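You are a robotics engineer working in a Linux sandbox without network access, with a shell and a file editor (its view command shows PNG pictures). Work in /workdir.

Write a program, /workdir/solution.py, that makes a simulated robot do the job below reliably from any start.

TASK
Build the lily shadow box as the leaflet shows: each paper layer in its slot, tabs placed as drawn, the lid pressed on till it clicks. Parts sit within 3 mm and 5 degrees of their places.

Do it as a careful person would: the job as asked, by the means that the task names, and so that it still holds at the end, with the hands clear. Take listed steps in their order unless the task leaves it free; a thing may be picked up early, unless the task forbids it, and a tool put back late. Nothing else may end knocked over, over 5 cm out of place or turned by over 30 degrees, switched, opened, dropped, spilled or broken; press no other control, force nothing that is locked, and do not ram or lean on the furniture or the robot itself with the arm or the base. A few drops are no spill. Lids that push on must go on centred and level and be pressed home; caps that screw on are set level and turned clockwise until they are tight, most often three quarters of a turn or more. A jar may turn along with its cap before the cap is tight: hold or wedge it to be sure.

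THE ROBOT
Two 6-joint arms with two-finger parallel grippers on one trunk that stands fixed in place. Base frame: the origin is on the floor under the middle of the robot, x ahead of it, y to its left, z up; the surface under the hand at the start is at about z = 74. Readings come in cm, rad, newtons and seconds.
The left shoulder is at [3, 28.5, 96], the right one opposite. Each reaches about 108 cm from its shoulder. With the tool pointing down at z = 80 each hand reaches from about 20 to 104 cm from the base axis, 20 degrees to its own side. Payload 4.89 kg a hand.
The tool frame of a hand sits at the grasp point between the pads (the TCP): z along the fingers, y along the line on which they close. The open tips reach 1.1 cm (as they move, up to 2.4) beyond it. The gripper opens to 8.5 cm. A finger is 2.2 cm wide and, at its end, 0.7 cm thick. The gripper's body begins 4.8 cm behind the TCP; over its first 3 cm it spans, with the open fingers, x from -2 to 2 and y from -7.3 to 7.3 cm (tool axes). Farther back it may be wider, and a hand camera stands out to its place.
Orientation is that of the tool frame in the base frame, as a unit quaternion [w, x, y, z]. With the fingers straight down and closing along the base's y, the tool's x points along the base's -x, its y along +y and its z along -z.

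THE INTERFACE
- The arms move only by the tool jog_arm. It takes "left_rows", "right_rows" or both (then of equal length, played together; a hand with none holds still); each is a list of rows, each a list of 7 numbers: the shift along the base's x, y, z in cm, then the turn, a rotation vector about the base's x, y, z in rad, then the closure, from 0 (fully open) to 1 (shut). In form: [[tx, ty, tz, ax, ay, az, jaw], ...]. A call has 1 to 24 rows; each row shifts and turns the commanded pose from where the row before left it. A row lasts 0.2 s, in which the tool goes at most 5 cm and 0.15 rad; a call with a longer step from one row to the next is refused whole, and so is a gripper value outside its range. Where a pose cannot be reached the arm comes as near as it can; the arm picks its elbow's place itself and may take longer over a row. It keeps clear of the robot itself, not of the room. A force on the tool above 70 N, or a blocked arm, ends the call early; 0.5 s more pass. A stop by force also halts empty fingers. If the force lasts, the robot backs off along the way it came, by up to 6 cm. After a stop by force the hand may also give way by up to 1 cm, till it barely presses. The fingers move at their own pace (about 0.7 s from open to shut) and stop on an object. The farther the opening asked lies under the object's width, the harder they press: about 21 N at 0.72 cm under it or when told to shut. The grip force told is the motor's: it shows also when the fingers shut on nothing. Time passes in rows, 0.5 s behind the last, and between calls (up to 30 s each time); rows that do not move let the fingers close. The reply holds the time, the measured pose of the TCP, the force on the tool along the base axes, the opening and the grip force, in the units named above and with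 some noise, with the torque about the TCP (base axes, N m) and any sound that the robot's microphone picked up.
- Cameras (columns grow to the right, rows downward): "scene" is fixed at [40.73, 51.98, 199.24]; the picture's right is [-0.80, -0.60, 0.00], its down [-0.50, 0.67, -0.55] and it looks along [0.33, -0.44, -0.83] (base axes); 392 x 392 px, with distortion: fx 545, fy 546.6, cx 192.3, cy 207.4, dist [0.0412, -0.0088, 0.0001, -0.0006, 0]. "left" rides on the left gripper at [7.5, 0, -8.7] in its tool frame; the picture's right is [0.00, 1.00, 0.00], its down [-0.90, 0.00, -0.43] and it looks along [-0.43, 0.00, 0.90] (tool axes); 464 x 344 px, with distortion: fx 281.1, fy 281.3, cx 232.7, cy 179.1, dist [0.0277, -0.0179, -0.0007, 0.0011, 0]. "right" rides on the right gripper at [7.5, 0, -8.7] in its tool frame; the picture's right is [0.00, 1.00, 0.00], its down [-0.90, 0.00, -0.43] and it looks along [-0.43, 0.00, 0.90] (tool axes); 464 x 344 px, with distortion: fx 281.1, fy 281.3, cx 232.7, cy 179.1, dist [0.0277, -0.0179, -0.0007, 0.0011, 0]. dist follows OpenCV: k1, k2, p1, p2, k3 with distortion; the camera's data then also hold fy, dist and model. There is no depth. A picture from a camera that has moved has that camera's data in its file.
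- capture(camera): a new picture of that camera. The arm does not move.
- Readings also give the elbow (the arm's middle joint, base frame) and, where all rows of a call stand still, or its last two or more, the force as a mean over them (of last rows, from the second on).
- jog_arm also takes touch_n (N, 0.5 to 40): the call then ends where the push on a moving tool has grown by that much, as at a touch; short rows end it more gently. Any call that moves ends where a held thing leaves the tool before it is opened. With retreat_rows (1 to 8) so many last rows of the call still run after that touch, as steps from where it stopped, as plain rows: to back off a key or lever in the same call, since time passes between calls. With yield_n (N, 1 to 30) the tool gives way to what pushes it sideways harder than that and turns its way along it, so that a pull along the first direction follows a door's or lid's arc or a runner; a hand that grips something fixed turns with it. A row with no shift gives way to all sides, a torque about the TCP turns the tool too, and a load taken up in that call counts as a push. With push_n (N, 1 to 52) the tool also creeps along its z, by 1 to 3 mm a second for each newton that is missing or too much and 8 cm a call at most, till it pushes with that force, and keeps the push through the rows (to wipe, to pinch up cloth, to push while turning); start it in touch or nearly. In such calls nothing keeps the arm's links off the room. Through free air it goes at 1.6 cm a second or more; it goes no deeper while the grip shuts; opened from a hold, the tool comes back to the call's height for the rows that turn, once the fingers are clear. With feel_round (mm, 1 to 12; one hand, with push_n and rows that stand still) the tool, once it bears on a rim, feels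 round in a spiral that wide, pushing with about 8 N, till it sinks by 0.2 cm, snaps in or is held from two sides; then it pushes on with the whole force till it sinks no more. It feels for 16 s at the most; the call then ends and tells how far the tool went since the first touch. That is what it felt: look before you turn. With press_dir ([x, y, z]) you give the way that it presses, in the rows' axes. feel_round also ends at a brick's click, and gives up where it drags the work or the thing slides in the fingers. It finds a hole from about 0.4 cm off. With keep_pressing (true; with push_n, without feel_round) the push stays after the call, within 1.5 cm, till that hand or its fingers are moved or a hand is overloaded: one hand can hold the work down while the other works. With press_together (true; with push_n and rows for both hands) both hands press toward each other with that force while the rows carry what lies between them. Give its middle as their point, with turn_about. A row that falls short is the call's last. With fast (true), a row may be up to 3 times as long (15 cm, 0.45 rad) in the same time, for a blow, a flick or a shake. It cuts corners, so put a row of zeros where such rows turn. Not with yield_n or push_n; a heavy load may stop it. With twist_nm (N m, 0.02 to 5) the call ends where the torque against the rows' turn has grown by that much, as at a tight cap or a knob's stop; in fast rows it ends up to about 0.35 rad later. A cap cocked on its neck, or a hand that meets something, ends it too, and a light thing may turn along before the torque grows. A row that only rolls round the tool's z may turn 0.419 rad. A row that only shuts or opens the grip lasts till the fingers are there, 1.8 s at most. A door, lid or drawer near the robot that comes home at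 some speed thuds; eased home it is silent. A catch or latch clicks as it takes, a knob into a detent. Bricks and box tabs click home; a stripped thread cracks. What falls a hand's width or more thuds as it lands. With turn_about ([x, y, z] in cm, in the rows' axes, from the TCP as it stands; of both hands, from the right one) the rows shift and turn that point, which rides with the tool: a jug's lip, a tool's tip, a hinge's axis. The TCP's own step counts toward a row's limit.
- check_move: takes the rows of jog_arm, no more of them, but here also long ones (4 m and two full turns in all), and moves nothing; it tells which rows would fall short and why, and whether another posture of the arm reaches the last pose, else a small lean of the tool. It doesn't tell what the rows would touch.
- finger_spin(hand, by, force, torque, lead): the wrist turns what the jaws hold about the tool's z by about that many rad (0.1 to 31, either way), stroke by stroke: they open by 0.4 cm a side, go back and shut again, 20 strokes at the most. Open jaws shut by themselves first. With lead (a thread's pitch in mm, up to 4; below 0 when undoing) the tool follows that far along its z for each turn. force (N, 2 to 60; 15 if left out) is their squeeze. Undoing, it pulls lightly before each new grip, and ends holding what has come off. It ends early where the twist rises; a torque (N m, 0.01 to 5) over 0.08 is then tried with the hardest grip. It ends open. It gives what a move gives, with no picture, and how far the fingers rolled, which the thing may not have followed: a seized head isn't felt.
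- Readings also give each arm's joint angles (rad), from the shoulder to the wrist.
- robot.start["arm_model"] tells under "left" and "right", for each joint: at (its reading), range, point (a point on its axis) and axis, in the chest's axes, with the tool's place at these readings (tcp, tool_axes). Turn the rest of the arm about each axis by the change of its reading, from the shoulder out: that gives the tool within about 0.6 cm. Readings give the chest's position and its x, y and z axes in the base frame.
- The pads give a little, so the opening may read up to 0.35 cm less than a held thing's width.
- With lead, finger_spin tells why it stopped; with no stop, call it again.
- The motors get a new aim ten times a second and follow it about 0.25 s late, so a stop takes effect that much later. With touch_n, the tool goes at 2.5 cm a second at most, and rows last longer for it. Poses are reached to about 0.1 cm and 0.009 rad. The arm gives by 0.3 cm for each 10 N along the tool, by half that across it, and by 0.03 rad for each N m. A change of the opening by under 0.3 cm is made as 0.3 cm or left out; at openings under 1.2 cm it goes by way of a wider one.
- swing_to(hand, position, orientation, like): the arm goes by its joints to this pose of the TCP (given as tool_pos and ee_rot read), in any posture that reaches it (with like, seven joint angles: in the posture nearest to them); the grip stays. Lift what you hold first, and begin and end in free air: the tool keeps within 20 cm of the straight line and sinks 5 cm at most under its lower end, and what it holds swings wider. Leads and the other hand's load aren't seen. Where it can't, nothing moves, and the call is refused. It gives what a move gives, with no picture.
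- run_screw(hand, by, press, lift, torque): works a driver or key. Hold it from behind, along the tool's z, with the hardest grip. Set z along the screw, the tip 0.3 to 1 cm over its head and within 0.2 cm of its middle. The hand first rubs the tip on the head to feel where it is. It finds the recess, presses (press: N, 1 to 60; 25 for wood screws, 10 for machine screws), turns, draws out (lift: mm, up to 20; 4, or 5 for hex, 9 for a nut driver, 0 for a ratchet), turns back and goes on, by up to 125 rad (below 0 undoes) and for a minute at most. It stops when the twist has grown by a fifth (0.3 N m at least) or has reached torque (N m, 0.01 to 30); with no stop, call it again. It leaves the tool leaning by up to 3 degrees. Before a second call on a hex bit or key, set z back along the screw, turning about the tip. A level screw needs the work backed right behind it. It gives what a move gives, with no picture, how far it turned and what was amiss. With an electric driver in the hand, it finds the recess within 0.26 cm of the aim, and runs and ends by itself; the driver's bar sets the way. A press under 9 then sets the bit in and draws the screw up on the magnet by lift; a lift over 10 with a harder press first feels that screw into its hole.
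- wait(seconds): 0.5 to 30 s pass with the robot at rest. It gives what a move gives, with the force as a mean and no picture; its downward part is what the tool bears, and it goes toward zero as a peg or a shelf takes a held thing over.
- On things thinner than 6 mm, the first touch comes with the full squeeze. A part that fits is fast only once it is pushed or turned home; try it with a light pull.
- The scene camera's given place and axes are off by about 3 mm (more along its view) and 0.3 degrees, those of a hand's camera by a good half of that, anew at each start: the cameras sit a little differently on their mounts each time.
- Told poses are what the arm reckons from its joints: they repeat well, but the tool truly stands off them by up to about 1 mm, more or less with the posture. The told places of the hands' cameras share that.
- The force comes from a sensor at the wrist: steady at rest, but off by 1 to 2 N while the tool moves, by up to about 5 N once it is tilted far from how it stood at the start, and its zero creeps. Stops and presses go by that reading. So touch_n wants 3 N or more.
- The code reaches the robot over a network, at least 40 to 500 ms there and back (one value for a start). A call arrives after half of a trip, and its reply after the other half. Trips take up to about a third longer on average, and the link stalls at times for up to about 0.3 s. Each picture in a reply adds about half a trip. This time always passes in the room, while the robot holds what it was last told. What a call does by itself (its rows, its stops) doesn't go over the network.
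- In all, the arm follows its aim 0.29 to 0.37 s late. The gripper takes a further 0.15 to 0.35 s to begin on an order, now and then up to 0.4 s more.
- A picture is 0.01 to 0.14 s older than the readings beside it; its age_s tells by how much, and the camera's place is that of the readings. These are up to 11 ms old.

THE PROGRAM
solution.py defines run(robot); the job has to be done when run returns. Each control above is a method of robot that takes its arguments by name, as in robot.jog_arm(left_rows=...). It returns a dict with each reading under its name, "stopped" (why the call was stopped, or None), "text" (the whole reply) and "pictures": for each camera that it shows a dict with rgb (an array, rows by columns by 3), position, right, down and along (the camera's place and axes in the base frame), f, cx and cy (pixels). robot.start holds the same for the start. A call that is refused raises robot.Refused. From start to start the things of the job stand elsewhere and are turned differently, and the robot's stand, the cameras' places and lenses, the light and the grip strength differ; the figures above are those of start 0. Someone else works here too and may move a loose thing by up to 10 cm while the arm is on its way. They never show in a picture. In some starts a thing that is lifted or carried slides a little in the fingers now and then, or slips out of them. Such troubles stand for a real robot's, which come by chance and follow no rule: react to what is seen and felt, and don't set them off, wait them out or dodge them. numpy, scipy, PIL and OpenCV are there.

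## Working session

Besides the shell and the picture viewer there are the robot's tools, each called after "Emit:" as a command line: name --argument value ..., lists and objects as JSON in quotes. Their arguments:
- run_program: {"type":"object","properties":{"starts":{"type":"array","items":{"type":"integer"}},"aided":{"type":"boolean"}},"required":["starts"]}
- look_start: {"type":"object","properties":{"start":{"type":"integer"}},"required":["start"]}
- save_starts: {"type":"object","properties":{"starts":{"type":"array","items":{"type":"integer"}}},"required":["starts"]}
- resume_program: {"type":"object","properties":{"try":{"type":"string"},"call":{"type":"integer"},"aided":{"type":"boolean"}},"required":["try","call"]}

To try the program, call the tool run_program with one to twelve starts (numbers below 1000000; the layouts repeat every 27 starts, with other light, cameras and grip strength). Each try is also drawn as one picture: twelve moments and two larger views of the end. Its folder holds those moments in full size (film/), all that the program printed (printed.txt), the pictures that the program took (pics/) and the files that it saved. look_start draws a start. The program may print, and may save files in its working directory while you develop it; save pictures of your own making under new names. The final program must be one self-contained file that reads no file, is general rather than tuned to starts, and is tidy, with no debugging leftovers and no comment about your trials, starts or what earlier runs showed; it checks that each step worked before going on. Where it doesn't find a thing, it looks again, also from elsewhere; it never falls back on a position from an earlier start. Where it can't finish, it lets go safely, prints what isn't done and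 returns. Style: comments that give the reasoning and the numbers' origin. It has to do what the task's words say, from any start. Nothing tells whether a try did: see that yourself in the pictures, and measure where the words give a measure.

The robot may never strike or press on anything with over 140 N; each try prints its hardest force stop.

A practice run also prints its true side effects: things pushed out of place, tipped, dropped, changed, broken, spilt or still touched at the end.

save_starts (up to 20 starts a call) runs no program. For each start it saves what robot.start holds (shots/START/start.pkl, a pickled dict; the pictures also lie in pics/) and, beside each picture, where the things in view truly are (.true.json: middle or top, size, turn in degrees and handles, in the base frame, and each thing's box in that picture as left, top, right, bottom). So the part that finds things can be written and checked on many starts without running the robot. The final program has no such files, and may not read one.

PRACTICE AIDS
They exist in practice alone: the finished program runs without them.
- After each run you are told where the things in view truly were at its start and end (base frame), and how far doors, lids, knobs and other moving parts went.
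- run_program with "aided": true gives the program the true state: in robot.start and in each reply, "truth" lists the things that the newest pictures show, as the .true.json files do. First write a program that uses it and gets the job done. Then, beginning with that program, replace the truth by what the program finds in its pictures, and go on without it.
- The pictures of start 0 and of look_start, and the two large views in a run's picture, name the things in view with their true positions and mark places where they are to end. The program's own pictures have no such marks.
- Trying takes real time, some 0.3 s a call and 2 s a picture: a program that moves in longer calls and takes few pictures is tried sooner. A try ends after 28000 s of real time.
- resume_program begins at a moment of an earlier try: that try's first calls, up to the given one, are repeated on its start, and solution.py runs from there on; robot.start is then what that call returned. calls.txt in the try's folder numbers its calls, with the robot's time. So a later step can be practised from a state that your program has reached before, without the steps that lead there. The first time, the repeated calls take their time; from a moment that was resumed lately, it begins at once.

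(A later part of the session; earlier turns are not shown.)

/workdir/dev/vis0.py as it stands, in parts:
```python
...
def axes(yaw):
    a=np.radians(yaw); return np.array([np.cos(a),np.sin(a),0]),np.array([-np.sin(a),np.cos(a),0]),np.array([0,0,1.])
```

```bash
cd /workdir; mkdir -p src; cat > src/10_geometry.py <<'E'
import itertools

import cv2
import numpy as np
from scipy.spatial.transform import Rotation

# ----------------------------------------------------------------------------------------------
# Poses are 4x4 matrices in cm; angles are in rad.
# ----------------------------------------------------------------------------------------------
X, Y, Z = np.eye(3)


def unit(v):
    return np.asarray(v, float) / np.linalg.norm(v)


def pose(position=(0, 0, 0), turn=(0, 0, 0)):
    """Pose from a position and a rotation vector."""
    T = np.eye(4)
    T[:3, :3] = Rotation.from_rotvec(turn).as_matrix()
    T[:3, 3] = position
    return T


def frame(position, x, z):
    """Pose with the given z axis and its x axis as near as possible to the given one."""
    z = unit(z)
    x = unit(x - z * np.dot(x, z))
    T = np.eye(4)
    T[:3] = np.column_stack([x, np.cross(z, x), z, position])
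    return T


def shifted(T, by):
    """The pose moved along the base axes."""
    return pose(by) @ T


def inverse(T):
    return np.linalg.inv(T)


def apply(T, points):
    return np.asarray(points, float) @ T[:3, :3].T + T[:3, 3]


def step(A, B):
    """Shift and rotation vector, in base axes, that lead from pose A to pose B."""
    return B[:3, 3] - A[:3, 3], Rotation.from_matrix(B[:3, :3] @ A[:3, :3].T).as_rotvec()


def gap(A, B):
    """Distance and angle between two poses."""
    shift, turn = step(A, B)
    return np.linalg.norm(shift), np.linalg.norm(turn)


def yaw_of(T):
    return np.arctan2(T[1, 0], T[0, 0])


def wrap(angle):
    return (angle + np.pi) % (2 * np.pi) - np.pi


E
cat > src/20_shapes.py <<'E'
# ----------------------------------------------------------------------------------------------
# The kit. Sizes (cm) are measured from close pictures of the parts.
# Box, lid and rack: origin under the middle, z up, x along the layers, front (window) toward -y.
# Layer: origin over the middle at the height of the tab's top, x to the right, y up, z to the front.
# ----------------------------------------------------------------------------------------------
TABLE_Z = 74.0
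BOX_HALF, BOX_INNER, BOX_HEIGHT, BOX_FLOOR = (7.52, 4.42), (6.72, 3.82), 12.8, 1.0
BAND_HALF, BAND_Z = (7.85, 4.75), (11.0, 11.6)      # the wooden band on which the lid comes to rest
WINDOW_HALF, WINDOW_Z = 5.9, (1.8, 11.0)
SLOT_PITCH = 0.9
LID_HALF, LID_HEIGHT, HANDLE_HALF, HANDLE_TOP = (7.85, 4.75), 3.6, (3.0, 0.7), 5.8
RACK_HALF, RACK_PLATE, RAIL_HALF, RAIL_TOP = (7.5, 11.5), 0.8, (7.5, 0.74), 2.2
RACK_PITCH = 6.0
LAYER_HALF, LAYER_HEIGHT, LAYER_THICK, TAB_HALF, TAB_HEIGHT = 6.6, 13.6, 0.4, 1.2, 1.8

# Steps 2 to 9 of the leaflet: from the back wall to the window, each with the place of its tab
# as seen through the window.
TABS = {"cream": 4.2, "blue": 1.2, "teal": -1.2, "pink": -4.2,
        "red": 4.2, "yellow": 1.2, "green": -1.2, "black": -4.2}
# How the kit is laid out: the layers of each rack from front to back.
RACKS = (("red", "blue", "green", "teal"), ("cream", "black", "pink", "yellow"))
UPRIGHT = frame((0, 0, 0), X, -Y)       # a layer that stands in box or rack, facing the front

# Colours relative to the table's, which takes out light and white balance:
# log(red / green), log(blue / green), green.
COLOURS = {"table": (0.0, 0.0, 0.9), "white": (-0.13, 0.15, 1.45), "wood": (0.06, -0.22, 1.15),
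           "cream": (-0.11, 0.0, 1.5), "black": (-0.1, 0.2, 0.33), "yellow": (0.0, -0.8, 1.35),
           "pink": (0.15, 0.29, 1.2), "red": (1.0, 0.5, 0.4), "blue": (-0.45, 0.48, 0.85),
           "teal": (-0.9, 0.07, 0.75), "green": (-0.55, -0.6, 0.85)}


def cuboid(half, z):
    return np.array([-half[0], -half[1], z[0]]), np.array([half[0], half[1], z[1]])


def outline(half, spacing):
    """Points along a rectangle round the origin."""
    xs, ys = (np.linspace(-h, h, int(2 * h / spacing) + 2) for h in half)
    return [(x, y) for x in xs for y in (ys[0], ys[-1])] + [(x, y) for x in (xs[0], xs[-1]) for y in ys[1:-1]]


def grid(half, spacing):
    """Points that fill a rectangle round the origin."""
    return list(itertools.product(*(np.linspace(-h, h, int(2 * h / spacing) + 2) for h in half)))


class Shape:
    """What is known of a part's looks: solids that hide things, edges to fit, and colour marks
    (point, colour, weight) for the coarse search."""

    def __init__(self):
        self.solids, self.marks = [], []
        self.edges = np.zeros((0, 4, 3))        # point, direction, normal of face 1 and of face 2
        self.cues, self.creases = np.array([], str), np.array([], bool)

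    def add_edge(self, a, b, face1, face2, cue, crease=False):
        """The cue names the image feature that is higher on face 1 than beyond the edge. A crease
        shows whenever face 1 does; other edges are used only where they are the part's outline."""
        a, b = np.array(a, float), np.array(b, float)
        length = np.linalg.norm(b - a)
        spots = np.linspace(0.3, length - 0.3, max(int(length / 0.4), 1))
        rows = [(a + unit(b - a) * s, unit(b - a), face1, face2) for s in spots]
        self.edges = np.concatenate([self.edges, rows])
        self.cues = np.append(self.cues, [cue] * len(rows))
        self.creases = np.append(self.creases, [crease] * len(rows))

    def add_solid(self, low, high, cue=None, skip=()):
        """A cuboid and, with a cue, its edges except those of the faces whose normals are in skip."""
        self.solids.append((np.array(low, float), np.array(high, float)))
        if cue is None:
            return
        for i, j, k in ((0, 1, 2), (0, 2, 1), (1, 2, 0)):
            for si, sj in itertools.product((-1, 1), repeat=2):
                faces = si * np.eye(3)[i], sj * np.eye(3)[j]
                if high[k] - low[k] < 1 or any(f @ s > 0 for f in faces for s in skip):
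                    continue
                a = np.where(faces[0] + faces[1] > 0, high, low)
                self.add_edge(a, a + np.eye(3)[k] * (high[k] - low[k]), *faces, cue)

    def add_marks(self, points, z, colour, weight):
        self.marks += [(np.array([x, y, z]), colour, weight / len(points)) for x, y in points]


def sides(half, z):
    """Ends and outward normal of the four sides of a level rectangle."""
    for n, t in ((X, Y), (-X, Y), (Y, X), (-Y, X)):
        middle, along = n * [*half, 0] + z * Z, t * [*half, 0]
        yield middle - along, middle + along, n


def box_shape():
    s = Shape()
    (x, y), (xi, yi), top = BOX_HALF, BOX_INNER, BOX_HEIGHT
    for sign in (1, -1):
        s.add_solid(*np.sort([[sign * xi, -y, 0], [sign * x, y, top]], axis=0))
        s.add_solid(*np.sort([[-x, sign * yi, 0], [x, sign * y, top]], axis=0))
    s.add_solid(*cuboid(BAND_HALF, BAND_Z))
    for a, b, n in sides(BOX_HALF, top):
        s.add_edge(a, b, Z, n, "light")
    for a, b, n in sides(BOX_INNER, top):
        s.add_edge(a, b, Z, -n, "light", crease=True)
    for a, b, n in sides(BOX_HALF, BAND_Z[1]):
        s.add_edge(a, b, n, -Z, "cold", crease=True)
    for a, b, n in sides(BOX_HALF, 0):
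        s.add_edge(a, b, n, -Z, "light", crease=True)
    for sx, sy in itertools.product((-1, 1), repeat=2):
        s.add_edge((sx * x, sy * y, 0.5), (sx * x, sy * y, BAND_Z[0] - 0.5), sx * X, sy * Y, "light")
    # A bright ring at the rim's height, darker on both sides of it, over walls that hide the table.
    s.add_marks(outline(((x + xi) / 2, (y + yi) / 2), 1.0), top, "light", 2.0)
    s.add_marks(outline((x + 0.7, y + 0.7), 1.0), top, "light", -1.0)
    s.add_marks(outline((xi - 0.6, yi - 0.6), 1.0), top, "light", -1.0)
    s.add_marks(outline(BOX_INNER, 3.0), 6.0, "table", -0.3)
    return s


def lid_shape():
    s = Shape()
    s.add_solid(*cuboid(LID_HALF, (0, LID_HEIGHT)), "light")
    s.add_solid(*cuboid(HANDLE_HALF, (LID_HEIGHT, HANDLE_TOP)), "warm", skip=[-Z])
    for a, b, n in sides(HANDLE_HALF, LID_HEIGHT):
        s.add_edge(a, b, n, -Z, "warm", crease=True)
    s.add_marks(outline(np.subtract(LID_HALF, 0.7), 1.0), LID_HEIGHT, "white", 1.0)
    s.add_marks(outline(np.add(LID_HALF, 0.7), 1.0), LID_HEIGHT, "white", -0.8)
    s.add_marks(grid(np.subtract(HANDLE_HALF, 0.4), 0.6), HANDLE_TOP, "wood", 0.6)
    return s


def layer_shape(name):
    s = Shape()
    half, tab = LAYER_THICK / 2, TABS[name]
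    s.add_solid((-LAYER_HALF, -LAYER_HEIGHT, -half), (LAYER_HALF, -TAB_HEIGHT, half), name)
    s.add_solid((tab - TAB_HALF, -TAB_HEIGHT, -half), (tab + TAB_HALF, 0, half), name, skip=[-Y])
    middle, reach = (LAYER_HEIGHT + TAB_HEIGHT) / 2, (LAYER_HEIGHT - TAB_HEIGHT) / 2
    for inset, weight in ((0.45, 1.0), (-0.5, -1.0)):       # on the 0.9 cm wide frame, and beside it
        ring = outline((LAYER_HALF - inset, reach - inset), 1.0)
        s.add_marks([(x, y - middle) for x, y in ring], 0, name, weight)
    for side, weight in ((1, 0.2), (-1, -0.2)):             # the tab tells front from back
        s.add_marks([(side * tab + x, y - TAB_HEIGHT / 2) for x, y in grid((0.8, 0.5), 0.8)], 0, name, weight)
    return s


def in_rack(place):
    """Pose of a layer in the rack's frame; places count from the front."""
    return pose((0, (place - 1.5) * RACK_PITCH, RACK_PLATE + LAYER_HEIGHT)) @ UPRIGHT


def in_box(name):
    """Pose of a layer that is home, in the box's frame."""
    slot = list(TABS).index(name)
    return pose((0, (3.5 - slot) * SLOT_PITCH, BOX_FLOOR + LAYER_HEIGHT)) @ UPRIGHT


def rack_shape(layers):
    """A rack that holds these layers ({name: place})."""
    s = Shape()
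    s.add_solid(*cuboid(RACK_HALF, (0, RACK_PLATE)), "warm")
    for place in range(4):
        s.add_solid(*np.add(cuboid(RAIL_HALF, (RACK_PLATE, RAIL_TOP)), in_rack(place)[1, 3] * Y))
    s.add_marks(outline(np.subtract(RACK_HALF, 0.7), 1.5), RACK_PLATE, "wood", 1.0)
    s.add_marks(outline(np.add(RACK_HALF, 0.8), 1.5), RACK_PLATE, "wood", -1.0)
    for name, place in layers.items():
        y, top = in_rack(place)[1, 3], RACK_PLATE + LAYER_HEIGHT - TAB_HEIGHT
        bar = np.linspace(-6, 6, 9)
        s.add_marks([(x, y) for x in bar], top - 0.4, name, 0.6)
        s.add_marks([(x, y + dy) for x in bar for dy in (-1.5, 1.5)], top + 0.6, name, -0.3)
        s.add_marks([(TABS[name] + x, y) for x in (-0.7, 0, 0.7)], top + 1, name, 0.15)
        s.add_marks([(x, y) for x in (-6.15, 6.15)], top - 4, name, 0.2)
    return s


E
cat > src/30_vision.py <<'E'
# ----------------------------------------------------------------------------------------------
# Seeing: a coarse search by colour, then a fit of the parts' edges in one or more pictures.
# ----------------------------------------------------------------------------------------------
class Guess:
    """A pose to be fitted, with how far it may be off along and about its own axes (0: known)."""

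    def __init__(self, T, spread=(0,) * 6):
        self.prior, self.spread, self.change = T, np.array(spread, float), np.zeros(6)

    @property
    def T(self):
        return self.prior @ pose(self.change[:3], self.change[3:])


class Body(Guess):
    """A part at a guessed pose. After a fit, support is the share of its edges in view that were
    found where the pose puts them, and seen is the length of those in pixels."""

    def __init__(self, shape, T, spread=(0,) * 6):
        super().__init__(T, spread)
        self.shape, self.support, self.seen = shape, 0.0, 0.0


def gripper_solids(width):
    """Rough hull of a gripper in its tool frame: pads, finger links, body."""
    tip, solids = tip_reach(width), [cuboid((2.0, 7.3), (-7.8, -4.8)), cuboid((4.0, 4.0), (-30, -9.5))]
    for sign in (1, -1):
        for half, thick, z in ((1.25, 0.9, (tip - 3.9, tip + 0.1)), (1.6, 2.2, (tip - 7.5, tip - 1.7))):
            solids.append(np.sort([[-half, sign * width / 2, z[0]], [half, sign * (width / 2 + thick), z[1]]], axis=0))
    return solids


def tip_reach(width):
    """How far the finger tips stand beyond the TCP: 2.4 cm shut, 1.1 cm open, on an arc between."""
    return 2.4 - 1.3 * (width / 8.5) ** 2.5


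def hidden(points, eye, T, solids):
    """Which of the points are hidden from the eye by cuboids given in the frame T."""
    back = inverse(T)
    points = apply(back, points)
    rays = apply(back, eye) - points + 1e-9
    out = np.zeros(len(points), bool)
    for low, high in solids:
        a, b = (low - points) / rays, (high - points) / rays
        enter, leave = np.minimum(a, b).max(axis=1), np.maximum(a, b).min(axis=1)
        out |= (enter < leave) & (leave > 0) & (enter < 1)
    return out


def sample(image, uv):
    uv = np.asarray(uv, np.float32)
    return cv2.remap(image, uv[..., 0], uv[..., 1], cv2.INTER_CUBIC, borderMode=cv2.BORDER_REPLICATE)


class View:
    """A picture, its camera, and the grippers ([(tool pose, opening)]) that may be in the way."""

    def __init__(self, picture, mount, grippers):
        self.told = frame(picture["position"], np.array(picture["right"]), picture["along"])
        self.mount = mount                      # how the camera sits off its told place
        self.sway = Guess(np.eye(4))            # and how the arm does, in this one picture
        self.focal = np.array([picture["f"], picture.get("fy", picture["f"])])
        self.centre = np.array([picture["cx"], picture["cy"]])
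        self.distortion = picture.get("dist", np.zeros(5))
        self.blockers = [(T, gripper_solids(width)) for T, width in grippers]
        rgb = np.asarray(picture["rgb"], np.float32) + 2
        self.size = np.array(rgb.shape[1::-1])
        self.image = rgb / self.table_colour(rgb)
        self.features = {}

    @property
    def T(self):
        return self.told @ self.mount.T @ self.sway.T

    def project(self, points):
        """Pixels of base-frame points, and which of them lie in the picture."""
        p = apply(inverse(self.T), points)
        depth = np.maximum(p[..., 2], 0.1)
        x, y = np.clip(p[..., 0] / depth, -1.5, 1.5), np.clip(p[..., 1] / depth, -1.5, 1.5)
        k1, k2, p1, p2, k3 = self.distortion
        r2 = x * x + y * y
        radial = 1 + r2 * (k1 + r2 * (k2 + r2 * k3))
        uv = self.centre + self.focal * np.stack([x * radial + 2 * p1 * x * y + p2 * (r2 + 2 * x * x),
                                                  y * radial + p1 * (r2 + 2 * y * y) + 2 * p2 * x * y], -1)
        return uv, (p[..., 2] > 2) & ((uv > 2) & (uv < self.size - 3)).all(axis=-1)

    def sees(self, points, bodies=()):
        """Which points lie in the picture and behind neither a gripper nor one of the bodies."""
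        ok = self.project(points)[1]
        for T, solids in self.blockers + [(b.T, b.shape.solids) for b in bodies]:
            ok[ok] = ~hidden(points[ok], self.T[:3, 3], T, solids)
        return ok

    def table_colour(self, rgb):
        """The commonest brownish colour where the table top is in the picture."""
        points = np.array([(x, y, TABLE_Z) for x in np.arange(62, 106, 0.7) for y in np.arange(-55, 55, 0.7)])
        uv, inside = self.project(points)
        uv = np.round(uv[inside]).astype(int)
        pixels = cv2.GaussianBlur(rgb, (0, 0), 1)
        pixels = pixels[uv[:, 1], uv[:, 0]] if len(uv) > 200 else pixels[::8, ::8].reshape(-1, 3)
        logs = np.log(pixels)
        tints = np.column_stack([logs[:, 0] - logs[:, 1], logs[:, 2] - logs[:, 1], 0.2 * logs[:, 1]])
        brownish = (pixels[:, 1] > 60) & (pixels[:, 1] < 215) & (tints[:, 0] > 0.03) & (tints[:, 1] > -0.3)
        tints = tints[brownish] if brownish.sum() > 20 else tints
        mode = np.median(tints, axis=0)
        for _ in range(8):
            weights = np.exp(-((tints - mode) ** 2).sum(axis=1) / (2 * 0.04 ** 2)) + 1e-12
            mode = weights @ tints / weights.sum()
        return np.exp(5 * mode[2] + np.array([mode[0], 0, mode[1]])).astype(np.float32)

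    def feature(self, name):
        """An image that is high where the picture is light, warm, cold, or of one of the COLOURS."""
        if not self.features:
            r, g, b = np.moveaxis(cv2.GaussianBlur(self.image, (0, 0), 0.6), -1, 0)
            warm = 3 * (r - b) / (r + b)
            self.features = {"light": np.minimum((g + b) / 2, 1.8), "warm": warm, "cold": -warm}
            tint = np.stack([np.log(r / g), np.log(b / g), np.log(g)], -1)
            odds = {}
            for colour, (rg, bg, level) in COLOURS.items():
                # Strong colours fade with blur and glare, so they get a wider range than pale ones.
                spread = 0.06 + 0.22 * np.hypot(rg + 0.07, bg - 0.07)
                off = (tint - [rg, bg, np.log(level)]) / [spread, spread, 0.35]
                odds[colour] = np.exp(-0.5 * (off ** 2).sum(axis=-1))
            total = sum(odds.values()) + 0.02
            self.features.update({colour: (o / total).astype(np.float32) for colour, o in odds.items()})
        return self.features[name]


def search(shape, views, base, half, angles, count=1, cell=0.5):
    """Slide the shape's marks over the xy plane of `base` (+-half) and turn them about its z.
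    Returns the best distinct places as [(score, pose)]."""
    margin = int(max(np.hypot(*p[:2]) for p, _, _ in shape.marks) / cell) + 2
    nx, ny = (int(h / cell) for h in half)
    xs, ys = (np.arange(-n - margin, n + margin + 1) * cell for n in (nx, ny))
    plane = np.stack([*np.meshgrid(xs, ys, indexing="ij"), np.zeros((len(xs), len(ys)))], -1)
    maps = {}
    for z in {p[2] for p, _, _ in shape.marks}:
        points = apply(base, plane + z * Z)
        looks = [(v, v.project(points)[0], v.sees(points.reshape(-1, 3)).reshape(plane.shape[:2])) for v in views]
        seen = sum(ok.astype(np.float32) for _, _, ok in looks)
        for colour in {c for p, c, _ in shape.marks if p[2] == z}:
            # Out of sight counts as plain table.
            plain = float(colour in ("light", "table"))
            total = sum((sample(v.feature(colour), uv) - plain) * ok for v, uv, ok in looks)
            maps[z, colour] = total / np.maximum(seen, 1)
    scores = np.zeros((len(angles), 2 * nx + 1, 2 * ny + 1), np.float32)
    for score, angle in zip(scores, angles):
        turn = pose(turn=angle * Z)[:2, :2]
        for p, colour, weight in shape.marks:
            i, j = margin + np.round(turn @ p[:2] / cell).astype(int)
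            score += weight * maps[p[2], colour][i:i + 2 * nx + 1, j:j + 2 * ny + 1]
    found, apart = [], int(2 / cell)
    for _ in range(count):
        k, i, j = np.unravel_index(scores.argmax(), scores.shape)
        found.append((float(scores[k, i, j]), base @ pose(((i - nx) * cell, (j - ny) * cell, 0), angles[k] * Z)))
        scores[:, max(i - apart, 0):i + apart + 1, max(j - apart, 0):j + apart + 1] = -9
    return found


def find_edges(view, body, others, reach):
    """Look across each visible edge sample of the body, within reach pixels, for the edge in the
    picture. Returns the samples' points, outward normals in the picture, the offsets found along
    these, their weights (0 where nothing was found) and the edge length that each stands for."""
    shape, T = body.shape, body.T
    points = apply(T, shape.edges[:, 0])
    along, face1, face2 = (shape.edges[:, k] @ T[:3, :3].T for k in (1, 2, 3))
    to_eye = view.T[:3, 3] - points
    to_eye /= np.linalg.norm(to_eye, axis=1, keepdims=True)
    shows1, shows2 = (face1 * to_eye).sum(axis=1), (face2 * to_eye).sum(axis=1)
    use = np.where(shape.creases, shows1 > 0.15, shows1 * shows2 < 0)
    use[use] = view.sees((points + 0.06 * (face1 + face2) + 0.3 * to_eye)[use], [body, *others])
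    outward = np.where(shape.creases[:, None], face2, face1 + face2)[use]
    points, along, cues = points[use], along[use], shape.cues[use]
    if not len(points):
        return points, np.zeros((0, 2)), *np.zeros((3, 0))
    uv = view.project(points)[0]
    tangent = view.project(points + 0.4 * along)[0] - uv
    length = np.linalg.norm(tangent, axis=1)
    tangent /= length[:, None] + 1e-9
    normal = tangent[:, ::-1] * [1, -1]
    normal *= np.sign(((view.project(points + 0.1 * outward)[0] - uv) * normal).sum(axis=1))[:, None]

    offsets = np.arange(-reach - 1, reach + 1.01, 0.5)
    lines = [uv[:, None] + offsets[:, None] * normal[:, None] + s * tangent[:, None] for s in (-1.2, 0, 1.2)]
    if reach > 2:       # far from the answer, only an edge of the right kind will do
        profile = np.zeros(lines[0].shape[:2])
        for cue in set(cues):
            profile[cues == cue] = np.mean([sample(view.feature(cue), line[cues == cue]) for line in lines], axis=0)
        slope = profile[:, :-2] - profile[:, 2:]
    else:               # near it, the plain colour change places the edge without bias
        profile = np.mean([sample(view.image, line) for line in lines], axis=0)
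        slope = np.linalg.norm(profile[:, :-2] - profile[:, 2:], axis=-1)
    offsets = offsets[2:-2]
    before, middle, after = slope[:, :-2], slope[:, 1:-1], slope[:, 2:]
    peaks = np.where((middle >= before) & (middle > after), middle, 0) * np.exp(-(offsets / reach) ** 2 / 2)
    best = np.arange(len(points)), peaks.argmax(axis=1)
    before, middle, after = before[best], middle[best], after[best]
    offset = offsets[best[1]] + np.clip(0.25 * (after - before) / (2 * middle - before - after + 1e-9), -0.5, 0.5)
    weight = np.clip((peaks[best] - 0.025) / 0.1, 0, 1)     # camera grain gives slopes up to about 0.025
    return points, normal, offset, weight, np.minimum(length, 5)


def fit(views, bodies, scenery=(), reaches=(8, 6, 4, 3, 2, 1.5, 1.5)):
    """Move the bodies and cameras, as far as their spreads allow, till the bodies' edges lie on
    the pictures' (robust Gauss-Newton). The scenery only hides things."""
    guesses = list({id(g): g for g in [*bodies, *(v.mount for v in views), *(v.sway for v in views)]}.values())
    column = {id(g): slice(6 * k, 6 * k + 6) for k, g in enumerate(guesses)}
    stiffness = np.concatenate([1 / np.maximum(g.spread, 1e-7) ** 2 for g in guesses])
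    for reach in reaches:
        rows, offsets, weights, lengths, owners = [], [], [], [], []
        for view, (index, body) in itertools.product(views, enumerate(bodies)):
            others = [b for b in [*bodies, *scenery] if b is not body]
            points, normal, offset, weight, length = find_edges(view, body, others, reach)
            seen, own = apply(inverse(view.T), points), apply(inverse(body.T), points)
            # How the edge moves along its normal in the picture as the point moves before the camera.
            pull = np.column_stack([normal, -(normal * seen[:, :2]).sum(axis=1) / seen[:, 2]])
            pull *= view.focal[0] / seen[:, 2:]
            own_pull = pull @ view.T[:3, :3].T @ body.T[:3, :3]
            row = np.zeros((len(points), len(stiffness)))
            row[:, column[id(body)]] = np.hstack([own_pull, np.cross(own, own_pull)])
            row[:, column[id(view.mount)]] = row[:, column[id(view.sway)]] = -np.hstack([pull, np.cross(seen, pull)])
            for table, values in zip((rows, offsets, weights, lengths, owners),
                                     (row, offset, weight, length, np.full(len(points), index))):
                table.append(values)
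        rows, offsets, weights, lengths, owners = map(np.concatenate, (rows, offsets, weights, lengths, owners))
        so_far, move = np.concatenate([g.change for g in guesses]), np.zeros(len(stiffness))
        for scale in np.geomspace(reach, 0.25 * reach, 5):
            trust = weights * lengths / (1 + ((offsets - rows @ move) / scale) ** 2) ** 2
            move = np.linalg.solve((rows.T * trust) @ rows + np.diag(stiffness),
                                   rows.T @ (trust * offsets) - stiffness * so_far)
        for g in guesses:
            g.change = g.change + move[column[id(g)]]
    hits = (np.abs(offsets - rows @ move) < 0.7) * np.minimum(2 * weights, 1) * lengths
    for index, body in enumerate(bodies):
        body.seen = hits[owners == index].sum()
        body.support = body.seen / max(lengths[owners == index].sum(), 1)


E
cat > dev/vt.py <<'E'
import pickle,json,glob,sys,time
for f in ('10_geometry','20_shapes','30_vision'): exec(open(f'/workdir/src/{f}.py').read())
np.set_printoptions(precision=3, suppress=True, linewidth=160)
def qT(p,q):
    T=np.eye(4); T[:3,:3]=Rotation.from_quat([q[1],q[2],q[3],q[0]]).as_matrix(); T[:3,3]=p; return T
def grippers(r): return [(qT(r[h+'_tool_pos'],r[h+'_ee_rot']),r[h+'_grip_width']) for h in ('left','right')]
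def trueT(t):
    c=np.array(t['centre']); T=pose(c,np.radians(t['yaw'])*Z)
    if 'layer' in t['name']: return T@pose((0,0,6.8))@UPRIGHT
    return T@pose((0,0,-t['size'][2]/2))
def draw(view,bodies,sc=2,reach=1.5,scenery=()):
    im=np.clip(view.image*np.array([160,140,120]),0,255).astype(np.uint8)[...,::-1]
    im=cv2.resize(im,None,fx=sc,fy=sc,interpolation=cv2.INTER_CUBIC)
    for b in bodies:
        P,n,o,w,l=find_edges(view,b,[x for x in [*bodies,*scenery] if x is not b],reach)
        if not len(P): continue
        uv=view.project(P)[0]
        for p,oo,ww in zip(uv,o,w):
            cv2.circle(im,tuple(np.round(((p+.5)*sc-.5)*16).astype(int)),16,(0,255,0) if abs(oo)<.7 and ww>.3 else (0,0,255),-1,cv2.LINE_AA,4)
    return im
def tile(ims,cols,out):
    H=max(i.shape[0] for i in ims);W=max(i.shape[1] for i in ims)
    o=np.zeros(((len(ims)+cols-1)//cols*H,cols*W,3),np.uint8)
    for k,i in enumerate(ims): o[k//cols*H:k//cols*H+i.shape[0],k%cols*W:k%cols*W+i.shape[1]]=i
    cv2.imwrite(out,o)
E
cat > dev/t5.py <<'E'
exec(open('dev/vt.py').read())
S=pickle.load(open('runs/006_start0/shots.pkl','rb'))
m=Guess(np.eye(4),[.3]*3+[.005]*3)
V=[View(s,m,grippers(s['read'])) for s in S[4:9]]
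for v in V: v.sway=Guess(np.eye(4),[.05]*3+[.0005]*3)
box=Body(box_shape(),pose((85.3,-9.5,74),np.radians(-177)*Z),[1,1,.05,0,0,.05])
t=time.time(); fit(V,[box]); print(time.time()-t,m.change,box.change,box.support)
lid=Body(lid_shape(),pose((68.2,-13,74),np.radians(-69)*Z),[1,1,.05,0,0,.05])
fit(V,[lid,box]); print(m.change,lid.change,lid.support)
tile([draw(v,[box,lid],1.7) for v in V[:1]+V[2:]],2,'view/a.png')
E
python dev/t5.py
```

```text
0.4087338447570801 [ 0.126 -0.28  -0.103  0.002  0.001  0.   ] [-0.129  0.013 -0.014 -0.     0.     0.002] 0.8659424451329781
[ 0.107 -0.216 -0.256  0.001  0.002  0.001] [-0.003  0.009 -0.122  0.    -0.    -0.002] 0.8284303094648839
```

View /workdir/view/a.png

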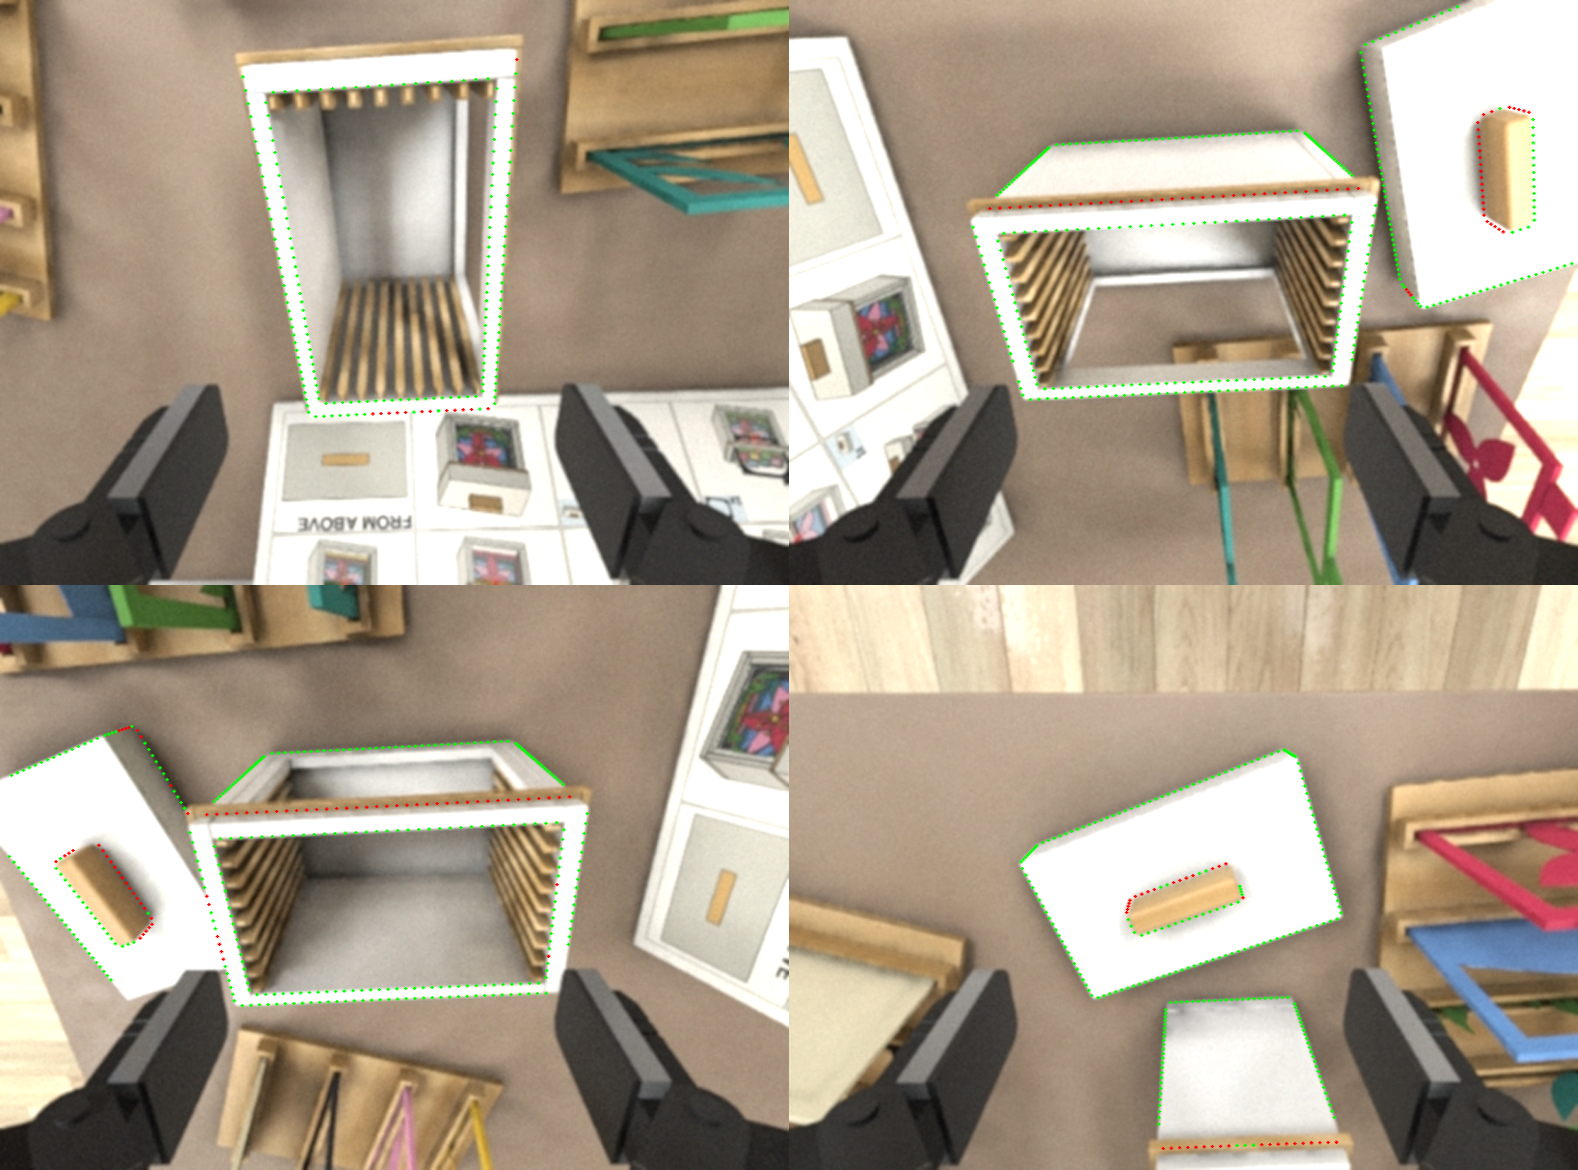

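```bash
cd /workdir; cat > src/40_arm.py <<'E'
# ----------------------------------------------------------------------------------------------
# The arms. Link lengths are those of robot.start["arm_model"]; the two arms mirror each other.
# ----------------------------------------------------------------------------------------------
SIDE = {"left": 1.0, "right": -1.0}
ARM_BASE, UPPER_ARM, FOREARM, WRIST_ASIDE, WRIST_LINK, TOOL_LENGTH = (6.0, 42.0, 96.0), 42.5, 39.2, 13.4, 10.0, 24.2
ROLL_LIMIT = 2.95       # the last joint ends at 3.05
FULL_OPEN = 8.5
CAMERA = frame((7.5, 0, -8.7), Y, (-0.43, 0, 0.90))     # a hand's camera in its tool frame


def posture(hand, T):
    """For a tool pose, elbow up: the reach to spare (cm, below 0 if out of reach) and the last joint's angle."""
    side, z = SIDE[hand], T[:3, 2]
    wrist = T[:3, 3] - TOOL_LENGTH * z - np.multiply(ARM_BASE, (1, side, 1))
    out = np.sqrt(max(wrist[0] ** 2 + wrist[1] ** 2 - WRIST_ASIDE ** 2, 1e-6))
    heading = np.arctan2(wrist[1], wrist[0]) + side * np.arctan2(WRIST_ASIDE, out)
    c, s = np.cos(heading), np.sin(heading)
    link = unit([-z[2] * c, -z[2] * s, z[0] * c + z[1] * s])        # square to the tool, in the arm's plane
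    span = np.hypot(out - WRIST_LINK * (link[0] * c + link[1] * s), wrist[2] - WRIST_LINK * link[2])
    return UPPER_ARM + FOREARM - span, -side * np.arctan2(link @ T[:3, 1], -link @ T[:3, 0])


def spare_reach(hand, poses):
    """The least reach to spare over these poses; -99 if the wrist can't roll to one of them."""
    return min(spare if abs(roll) < ROLL_LIMIT else -99 for spare, roll in (posture(hand, T) for T in poses))


def looking(eye, target, right):
    """Tool pose that puts the hand's camera at eye, looking at target."""
    return frame(eye, np.asarray(right, float), np.subtract(target, eye)) @ inverse(CAMERA)


class Arm:
    def __init__(self, rig, name):
        self.rig, self.name, self.side = rig, name, SIDE[name]
        self.closure = 0.0
        # Given as 1.5 to 2 mm and 0.2 degrees off, till it is calibrated.
        self.mount = Guess(np.eye(4))

    @property
    def T(self):
        w, x, y, z = self.rig.reply[self.name + "_ee_rot"]
        return pose(self.rig.reply[self.name + "_tool_pos"], Rotation.from_quat([x, y, z, w]).as_rotvec())

    @property
    def width(self):
        return self.rig.reply[self.name + "_grip_width"]

    @property
    def force(self):
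        return np.array(self.rig.reply[self.name + "_contact_force"])

    def jog(self, rows, **options):
        """Play rows of shift and turn; returns why they were stopped, or None."""
        rows = [[*map(float, row), self.closure] for row in rows]
        for first in range(0, len(rows), 24):
            if self.rig.call("jog_arm", **{self.name + "_rows": rows[first:first + 24]}, **options)["stopped"]:
                return self.rig.reply["stopped"]
        return None

    def line(self, start, goal, shift, turn):
        """Poses along a straight line, eased at both ends. The last joint is run from its angle at
        the start to that at the goal, so the wrist never tries to roll through its stop."""
        rolls = [posture(self.name, T)[1] for T in (start, goal)]
        bare = [T @ pose(turn=self.side * roll * Z) for T, roll in zip((start, goal), rolls)]
        way, swing = step(*bare)
        angle = np.linalg.norm(swing) + abs(rolls[1] - rolls[0])
        count = int(1.25 * max(np.linalg.norm(way) / shift, angle / turn)) + 1
        poses = []
        for t in np.linspace(0, 1, count + 1)[1:]:
            t = 0.5 * t + 0.5 * t * t * (3 - 2 * t)
            T = pose(turn=t * swing) @ bare[0] @ pose(turn=-self.side * (rolls[0] + t * (rolls[1] - rolls[0])) * Z)
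            T[:3, 3] = start[:3, 3] + t * way
            poses.append(T)
        return poses

    def move(self, *goals, shift=4.5, turn=0.14, **options):
        """Go in straight lines through the goals, by at most `shift` cm and `turn` rad a row.
        Returns why the arm was stopped, or None."""
        poses = [self.T]
        for goal in goals:
            poses += self.line(poses[-1], goal, shift, turn)
        return self.jog([np.concatenate(step(a, b)) for a, b in zip(poses, poses[1:])], **options)

    def set_opening(self, width):
        self.closure = float(np.clip(1 - width / FULL_OPEN, 0, 1))
        self.jog(np.zeros((1, 6)))
        self.jog(np.zeros((2, 6)))


class Rig:
    """The robot with its latest readings."""

    def __init__(self, robot):
        self.robot, self.reply = robot, robot.start
        self.arms = {name: Arm(self, name) for name in SIDE}
        self.scene_mount = Guess(np.eye(4))

    def call(self, control, **arguments):
        self.reply = getattr(self.robot, control)(**arguments)
        return self.reply

    def look(self, camera):
        picture = self.robot.capture(camera=camera)["pictures"][camera]
        mount = self.arms[camera].mount if camera in self.arms else self.scene_mount
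        return View(picture, mount, [(arm.T, arm.width) for arm in self.arms.values()])


E
cat > dev/hook.py <<'E'
# ---- development hooks (not part of the final program) ----
import pickle
np.set_printoptions(precision=3, suppress=True, linewidth=200)
class Spy:
    def __init__(s,r): s.r=r; s.start=r.start; s.Refused=r.Refused; s.shots=[]; s.last=r.start; s.truth=r.start.get('truth'); s.n=0
    def __getattr__(s,k):
        f=getattr(s.r,k)
        def g(**a):
            r=f(**a); s.n+=1
            if k=='capture':
                s.truth=r.get('truth')
                fr=__import__('sys')._getframe(2); tag=fr.f_code.co_name+'<'+fr.f_back.f_code.co_name
                s.shots.append(dict(r['pictures'][a['camera']],cam=a['camera'],tag=getattr(s,'_tag',None) or tag,call=s.n,truth=r.get('truth'),read={k:v for k,v in s.last.items() if k not in('pictures','text','arm_model','truth')}))
            elif k!='check_move':
                s.last=r
                if r['stopped']: print('   [%d stopped: %s]'%(s.n,r['stopped'][:110]))
                for l in r['text'].split('\n'):
                    if any(w in l for w in ('out of reach','sound','heard','clear of','click','thud')): print('   [%d %s]'%(s.n,l[:200]))
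            return r
        return g
    _tag=None
    def save(s): pickle.dump(s.shots,open('shots.pkl','wb'))
def trueT(t):
    c=np.array(t['centre']); T=pose(c,np.radians(t['yaw'])*Z)
    if 'layer' in t['name']: return T@pose((0,0,6.8))@UPRIGHT
    return T@pose((0,0,-t['size'][2]/2))
E
cat > dev/e4.py <<'E'
def run(robot):
    robot=Spy(robot); rig=Rig(robot); tr={t['name']:t for t in robot.start['truth']}
    box=trueT(tr['shadow box']); lid=trueT(tr['shadow box lid']); c=box[:3,3]+[0,0,10]
    for h in SIDE:
        a=rig.arms[h]; sg=SIDE[h]; park=frame((52,38*sg,108),-X,-Z)
        a.move(park)
    for h in SIDE:
        a=rig.arms[h]; sg=SIDE[h]; park=frame((52,38*sg,108),-X,-Z)
        for tg,el,d in ((c,55,26),(c,35,30)):
          for az in np.radians([70,110,150,180,215,260,300]):
            az*=sg
            eye=tg+d*np.array([np.cos(az)*np.cos(np.radians(el)),np.sin(az)*np.cos(np.radians(el)),np.sin(np.radians(el))])
            T=looking(eye,tg,np.cross(Z,tg-eye))
            if spare_reach(h,[T])<1 or T[2,3]<93 or (el<40 and sg*eye[1]<-15): continue
            a.move(T); rig.look(h)
        a.move(shifted(a.T,[0,0,8]),park)
    a=rig.arms['right']
    # lid
    G=lid@frame((0,0,3.9+2.3),X,-Z)
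    if spare_reach('right',[G])<0: G=G@pose(turn=np.pi*Z)
    a.set_opening(4); a.move(shifted(G,[0,0,20]))
    for r in (0,1.2,-1.2):
        T=shifted(G,[0,0,14])@pose(turn=r*Z)
        if spare_reach('right',[T])>0: a.move(T); rig.look('right')
    a.move(shifted(G,[0,0,8])); a.move(G,shift=1,touch_n=5); a.set_opening(0); print('lid grip',a.width,a.force)
    rig.look('right'); a.move(shifted(G,[0,0,20]),shift=2); print(robot.wait(seconds=1)['right_contact_force'])
    H=box@inverse(lid)@G
    if spare_reach('right',[H])<0 or abs(posture('right',H)[1])>2: H=box@pose(turn=np.pi*Z)@inverse(lid)@G
    a.move(shifted(H,[0,0,20]),shift=2); a.move(shifted(H,[0,0,15]))
    w=rig.arms['left']; w.move(looking(c+[-27,8,19],c+[0,0,5],Y)); rig.look('left'); rig.look('right')
    # positioning
    for d in [(0,0,-.5),(0,0,-.5),(.05,0,0),(.05,0,0),(.05,0,0),(-.05,0,0),(-.05,0,0),(-.05,0,0),(0,.05,0),(0,.05,0),(0,.05,0),(0,-.05,0),(0,-.05,0),(0,-.05,0),(0,0,0),(0,0,0),(0,0,0),(0,0,.5),(0,0,.5),(0,0,-.5),(0,0,-.5)]:
        T=a.T; a.jog([[*d,0,0,0]]); s,r=step(T,a.T); s2=step(T@pose((0,0,14.7)),a.T@pose((0,0,14.7)))[0]; print(d,s,r,s2)
    a.move(shifted(H,[0,0,13.3])); a.move(shifted(H,[0,0,13.3])); rig.look('left'); print([t for t in robot.truth if 'box' in t['name']])
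    a.move(shifted(H,[0,0,10]),shift=.3,touch_n=6); print(a.T[2,3]-H[2,3],a.force); rig.look('left'); print([t for t in robot.truth if 'box' in t['name']])
    for k in range(14):
        a.jog([[0,0,-.15,0,0,0],[0]*6,[0]*6]); print(a.T[:3,3]-H[:3,3],a.force)
        if a.force[2]>45: break
    print(rig.reply['text'])
    rig.look('left'); print([t for t in robot.truth if 'box' in t['name']])
    for k in range(12):
        a.jog([[0,0,.2,0,0,0],[0]*6,[0]*6]); print(a.T[:3,3]-H[:3,3],a.force)
    rig.look('left'); print([t for t in robot.truth if 'box' in t['name']])
    robot.save()
E
cat src/[1-4]*.py dev/hook.py dev/e4.py > solution.py; python - <<'E'
exec(open('/workdir/solution.py').read())
import pickle
st=pickle.load(open('/workdir/shots/0/start.pkl','rb'))
class R: start=st
rig=Rig(R)
for h,a in rig.arms.items():
    print(posture(h,a.T),st[h+'_joint angles'])
    G=frame((70,0,100),Y,-Z); P=a.line(a.T,G,4.5,.14); print(gap(P[-1],G),len(P),[round(posture(h,T)[1],2) for T in P])
E
```

```text
(np.float64(25.287860123199387), np.float64(0.21881937494287954)) [0.218, 0.054, 0.0, 1.62, 1.672, 1.571, 0.218]
(np.float64(0.0), np.float64(3.1408246998435515e-17)) 15 [np.float64(0.17), np.float64(0.1), np.float64(0.02), np.float64(-0.07), np.float64(-0.18), np.float64(-0.29), np.float64(-0.4), np.float64(-0.51), np.float64(-0.63), np.float64(-0.74), np.float64(-0.85), np.float64(-0.95), np.float64(-1.04), np.float64(-1.11), np.float64(-1.17)]
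(np.float64(22.501538571929522), np.float64(-0.12225881256315684)) [-0.122, 0.12, 0.0, 1.522, 1.642, 1.571, -0.12]
(np.float64(0.0), np.float64(2.6998979526196405e-16)) 24 [np.float64(-0.07), np.float64(-0.01), np.float64(0.06), np.float64(0.15), np.float64(0.23), np.float64(0.33), np.float64(0.43), np.float64(0.53), np.float64(0.64), np.float64(0.74), np.float64(0.85), np.float64(0.96), np.float64(1.07), np.float64(1.18), np.float64(1.28), np.float64(1.38), np.float64(1.48), np.float64(1.57), np.float64(1.66), np.float64(1.74), np.float64(1.81), np.float64(1.87), np.float64(1.93), np.float64(1.98)]
```

Emit:
run_program --starts '[6]' --aided true

```text
start 6: the program ran to its end; ended at 190 s after 124 calls; force stops 0; side effects: shadow lid is still touched; picture: runs/009_start6/film.png
truly, at the start (base frame, cm): shadow box middle [77.3, -3.2, 80.4], turned 84.0 degrees; black paper layer middle [71.1, -37.8, 81.6], turned -101.0 degrees; green paper layer middle [84.7, 17.9, 81.6], turned -109.0 degrees; yellow paper layer middle [82.8, -40.0, 81.6], turned -101.0 degrees; red paper layer middle [73.8, 21.6, 81.6], turned -109.0 degrees; pink paper layer middle [76.9, -38.9, 81.6], turned -101.0 degrees; teal paper layer middle [90.4, 15.9, 81.6], turned -109.0 degrees; blue paper layer middle [79.5, 19.7, 81.6], turned -109.0 degrees; cream paper layer middle [65.2, -36.6, 81.6], turned -101.0 degrees; shadow box lid middle [69.6, -18.9, 76.9], turned -6.0 degrees; slotted rack middle [82.1, 18.8, 75.1], turned -109.0 degrees
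truly, at the end (base frame, cm): shadow box middle [77.5, -3.2, 81.1], turned 84.0 degrees; black paper layer middle [71.1, -37.8, 81.6], turned -101.0 degrees; green paper layer middle [84.7, 17.9, 81.6], turned -109.0 degrees; yellow paper layer middle [82.8, -40.0, 81.6], turned -101.0 degrees; red paper layer middle [73.8, 21.6, 81.6], turned -109.0 degrees; pink paper layer middle [76.9, -38.9, 81.6], turned -101.0 degrees; teal paper layer middle [90.4, 15.9, 81.6], turned -109.0 degrees; blue paper layer middle [79.5, 19.7, 81.6], turned -109.0 degrees; cream paper layer middle [65.2, -36.6, 81.6], turned -101.0 degrees; shadow box lid middle [77.4, -3.2, 89.6], turned -96.0 degrees; slotted rack middle [82.1, 18.8, 75.1], turned -109.0 degrees; leaflet middle [112.0, -8.0, 87.3], turned -78.0 degrees; slotted rack middle [73.8, -38.3, 75.1], turned -101.0 degrees
box lid', 'centre': [77.4, -3.2, 89.0], 'size': [15.7, 9.5, 5.8], 'yaw': -96.0, 'tilt': 0, 'foot_top_z': [86.1, 91.9]}]
[-0.01  0.04 12.14] [-0.3  0.4  2.2]
[-0.01  0.04 12.13] [-0.7 -0.1  6.3]
[-0.01  0.05 12.13] [-1.1  0.1  8.1]
[-0.01  0.05 12.12] [-1.6 -0.3 11.6]
[ 0.    0.06 12.12] [-2.  -0.5 13.7]
[ 0.    0.06 12.12] [-2.3 -0.6 15.4]
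   [103 heard: snap]
[-0.02  0.03 12.  ] [-4.2 -1.7 17.3]
[-0.02  0.03 11.99] [-3.  -1.  18.9]
[-0.03  0.06 11.78] [-2.6 -0.7 18.3]
[-0.03  0.07 11.74] [-2.8 -0.6 19.4]
[-0.03  0.09 11.6 ] [-2.5 -0.9 20.1]
[-0.03  0.08 11.6 ] [-2.   1.3 22.1]
[-0.03  0.08 11.6 ] [-2.7  0.9 25.6]
[-0.02  0.08 11.59] [-2.9  0.9 27.5]
time_s: 174.3
left_tool_pos: [61.15, 1.99, 100.85]
left_ee_rot: [0.316, 0.088, 0.94, -0.093]
left_contact_force: [-0.2, 1.8, 0.2]
left_mean force: [-0.23, 1.9, 0.22]
left_moment: [-0.19, -0.04, -0.13]
left_grip_width: 8.53
left_grasp_force: 0.0
left_joint angles: [0.443, 0.298, 0.0, 1.902, 2.869, 1.611, 0.243]
left_elbow: [17.0, 36.01, 136.61]
right_tool_pos: [77.28, -3.12, 91.79]
right_ee_rot: [0.002, -0.667, 0.745, -0.001]
right_contact_force: [-2.9, 0.9, 27.5]
right_mean force: [-2.95, 0.73, 27.44]
right_moment: [-0.07, 0.32, 0.0]
right_grip_width: 1.4
right_grasp_force: 20.5
right_joint angles: [0.333, 0.843, 0.0, 0.942, 1.791, 1.571, -1.127]
right_elbow: [35.8, -30.99, 124.28]
right joints allow a turn about the tool's z of: [4.189, -1.92]
chest position: [-0.07, 0.0, 96.0]
chest axes: [[1.0, 0.0, 0.0008], [0.0, 1.0, 0.0], [-0.0008, 0.0, 1.0]]
[{'name': 'shadow box', 'centre': [77.4, -3.2, 80.4], 'size': [15.7, 9.5, 12.8], 'yaw': 84.0, 'tilt': 0, 'foot_top_z': [74.0, 86.8]}, {'name': 'shadow box lid', 'centre': [77.4, -3.2, 88.9], 'size': [15.7, 9.5, 5.8], 'yaw': -96.0, 'tilt': 0, 'foot_top_z': [86.0, 91.8]}]
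[-0.02  0.08 11.59] [-2.9  0.7 25.9]
[-0.02  0.08 11.59] [-1.9  1.1 22.1]
[-0.01  0.08 11.59] [-1.6  1.3 18.4]
[-0.01  0.08 11.6 ] [-0.8  1.8 12.9]
[-0.01  0.08 11.6 ] [-0.1  2.   9.3]
[-0.01  0.08 11.6 ] [-0.2 -0.3  7.9]
[-0.01  0.08 11.6 ] [0.9 2.4 3.9]
[-0.01  0.08 11.6 ] [0.6 0.3 0.1]
[-0.01  0.08 11.62] [ 0.   0.3 -5.1]
[ 0.01  0.07 11.9 ] [ 0.2  0.6 -5.4]
[ 0.02  0.07 12.08] [ 0.2  0.7 -5.1]
[ 0.05  0.08 12.27] [ 0.2  0.9 -5.4]
[{'name': 'shadow box', 'centre': [77.5, -3.2, 81.1], 'size': [15.7, 9.5, 12.8], 'yaw': 84.0, 'tilt': 0, 'foot_top_z': [74.6, 87.5]}, {'name': 'shadow box lid', 'centre': [77.4, -3.2, 89.6], 'size': [15.7, 9.5, 5.8], 'yaw': -96.0, 'tilt': 0, 'foot_top_z': [86.7, 92.5]}]
```

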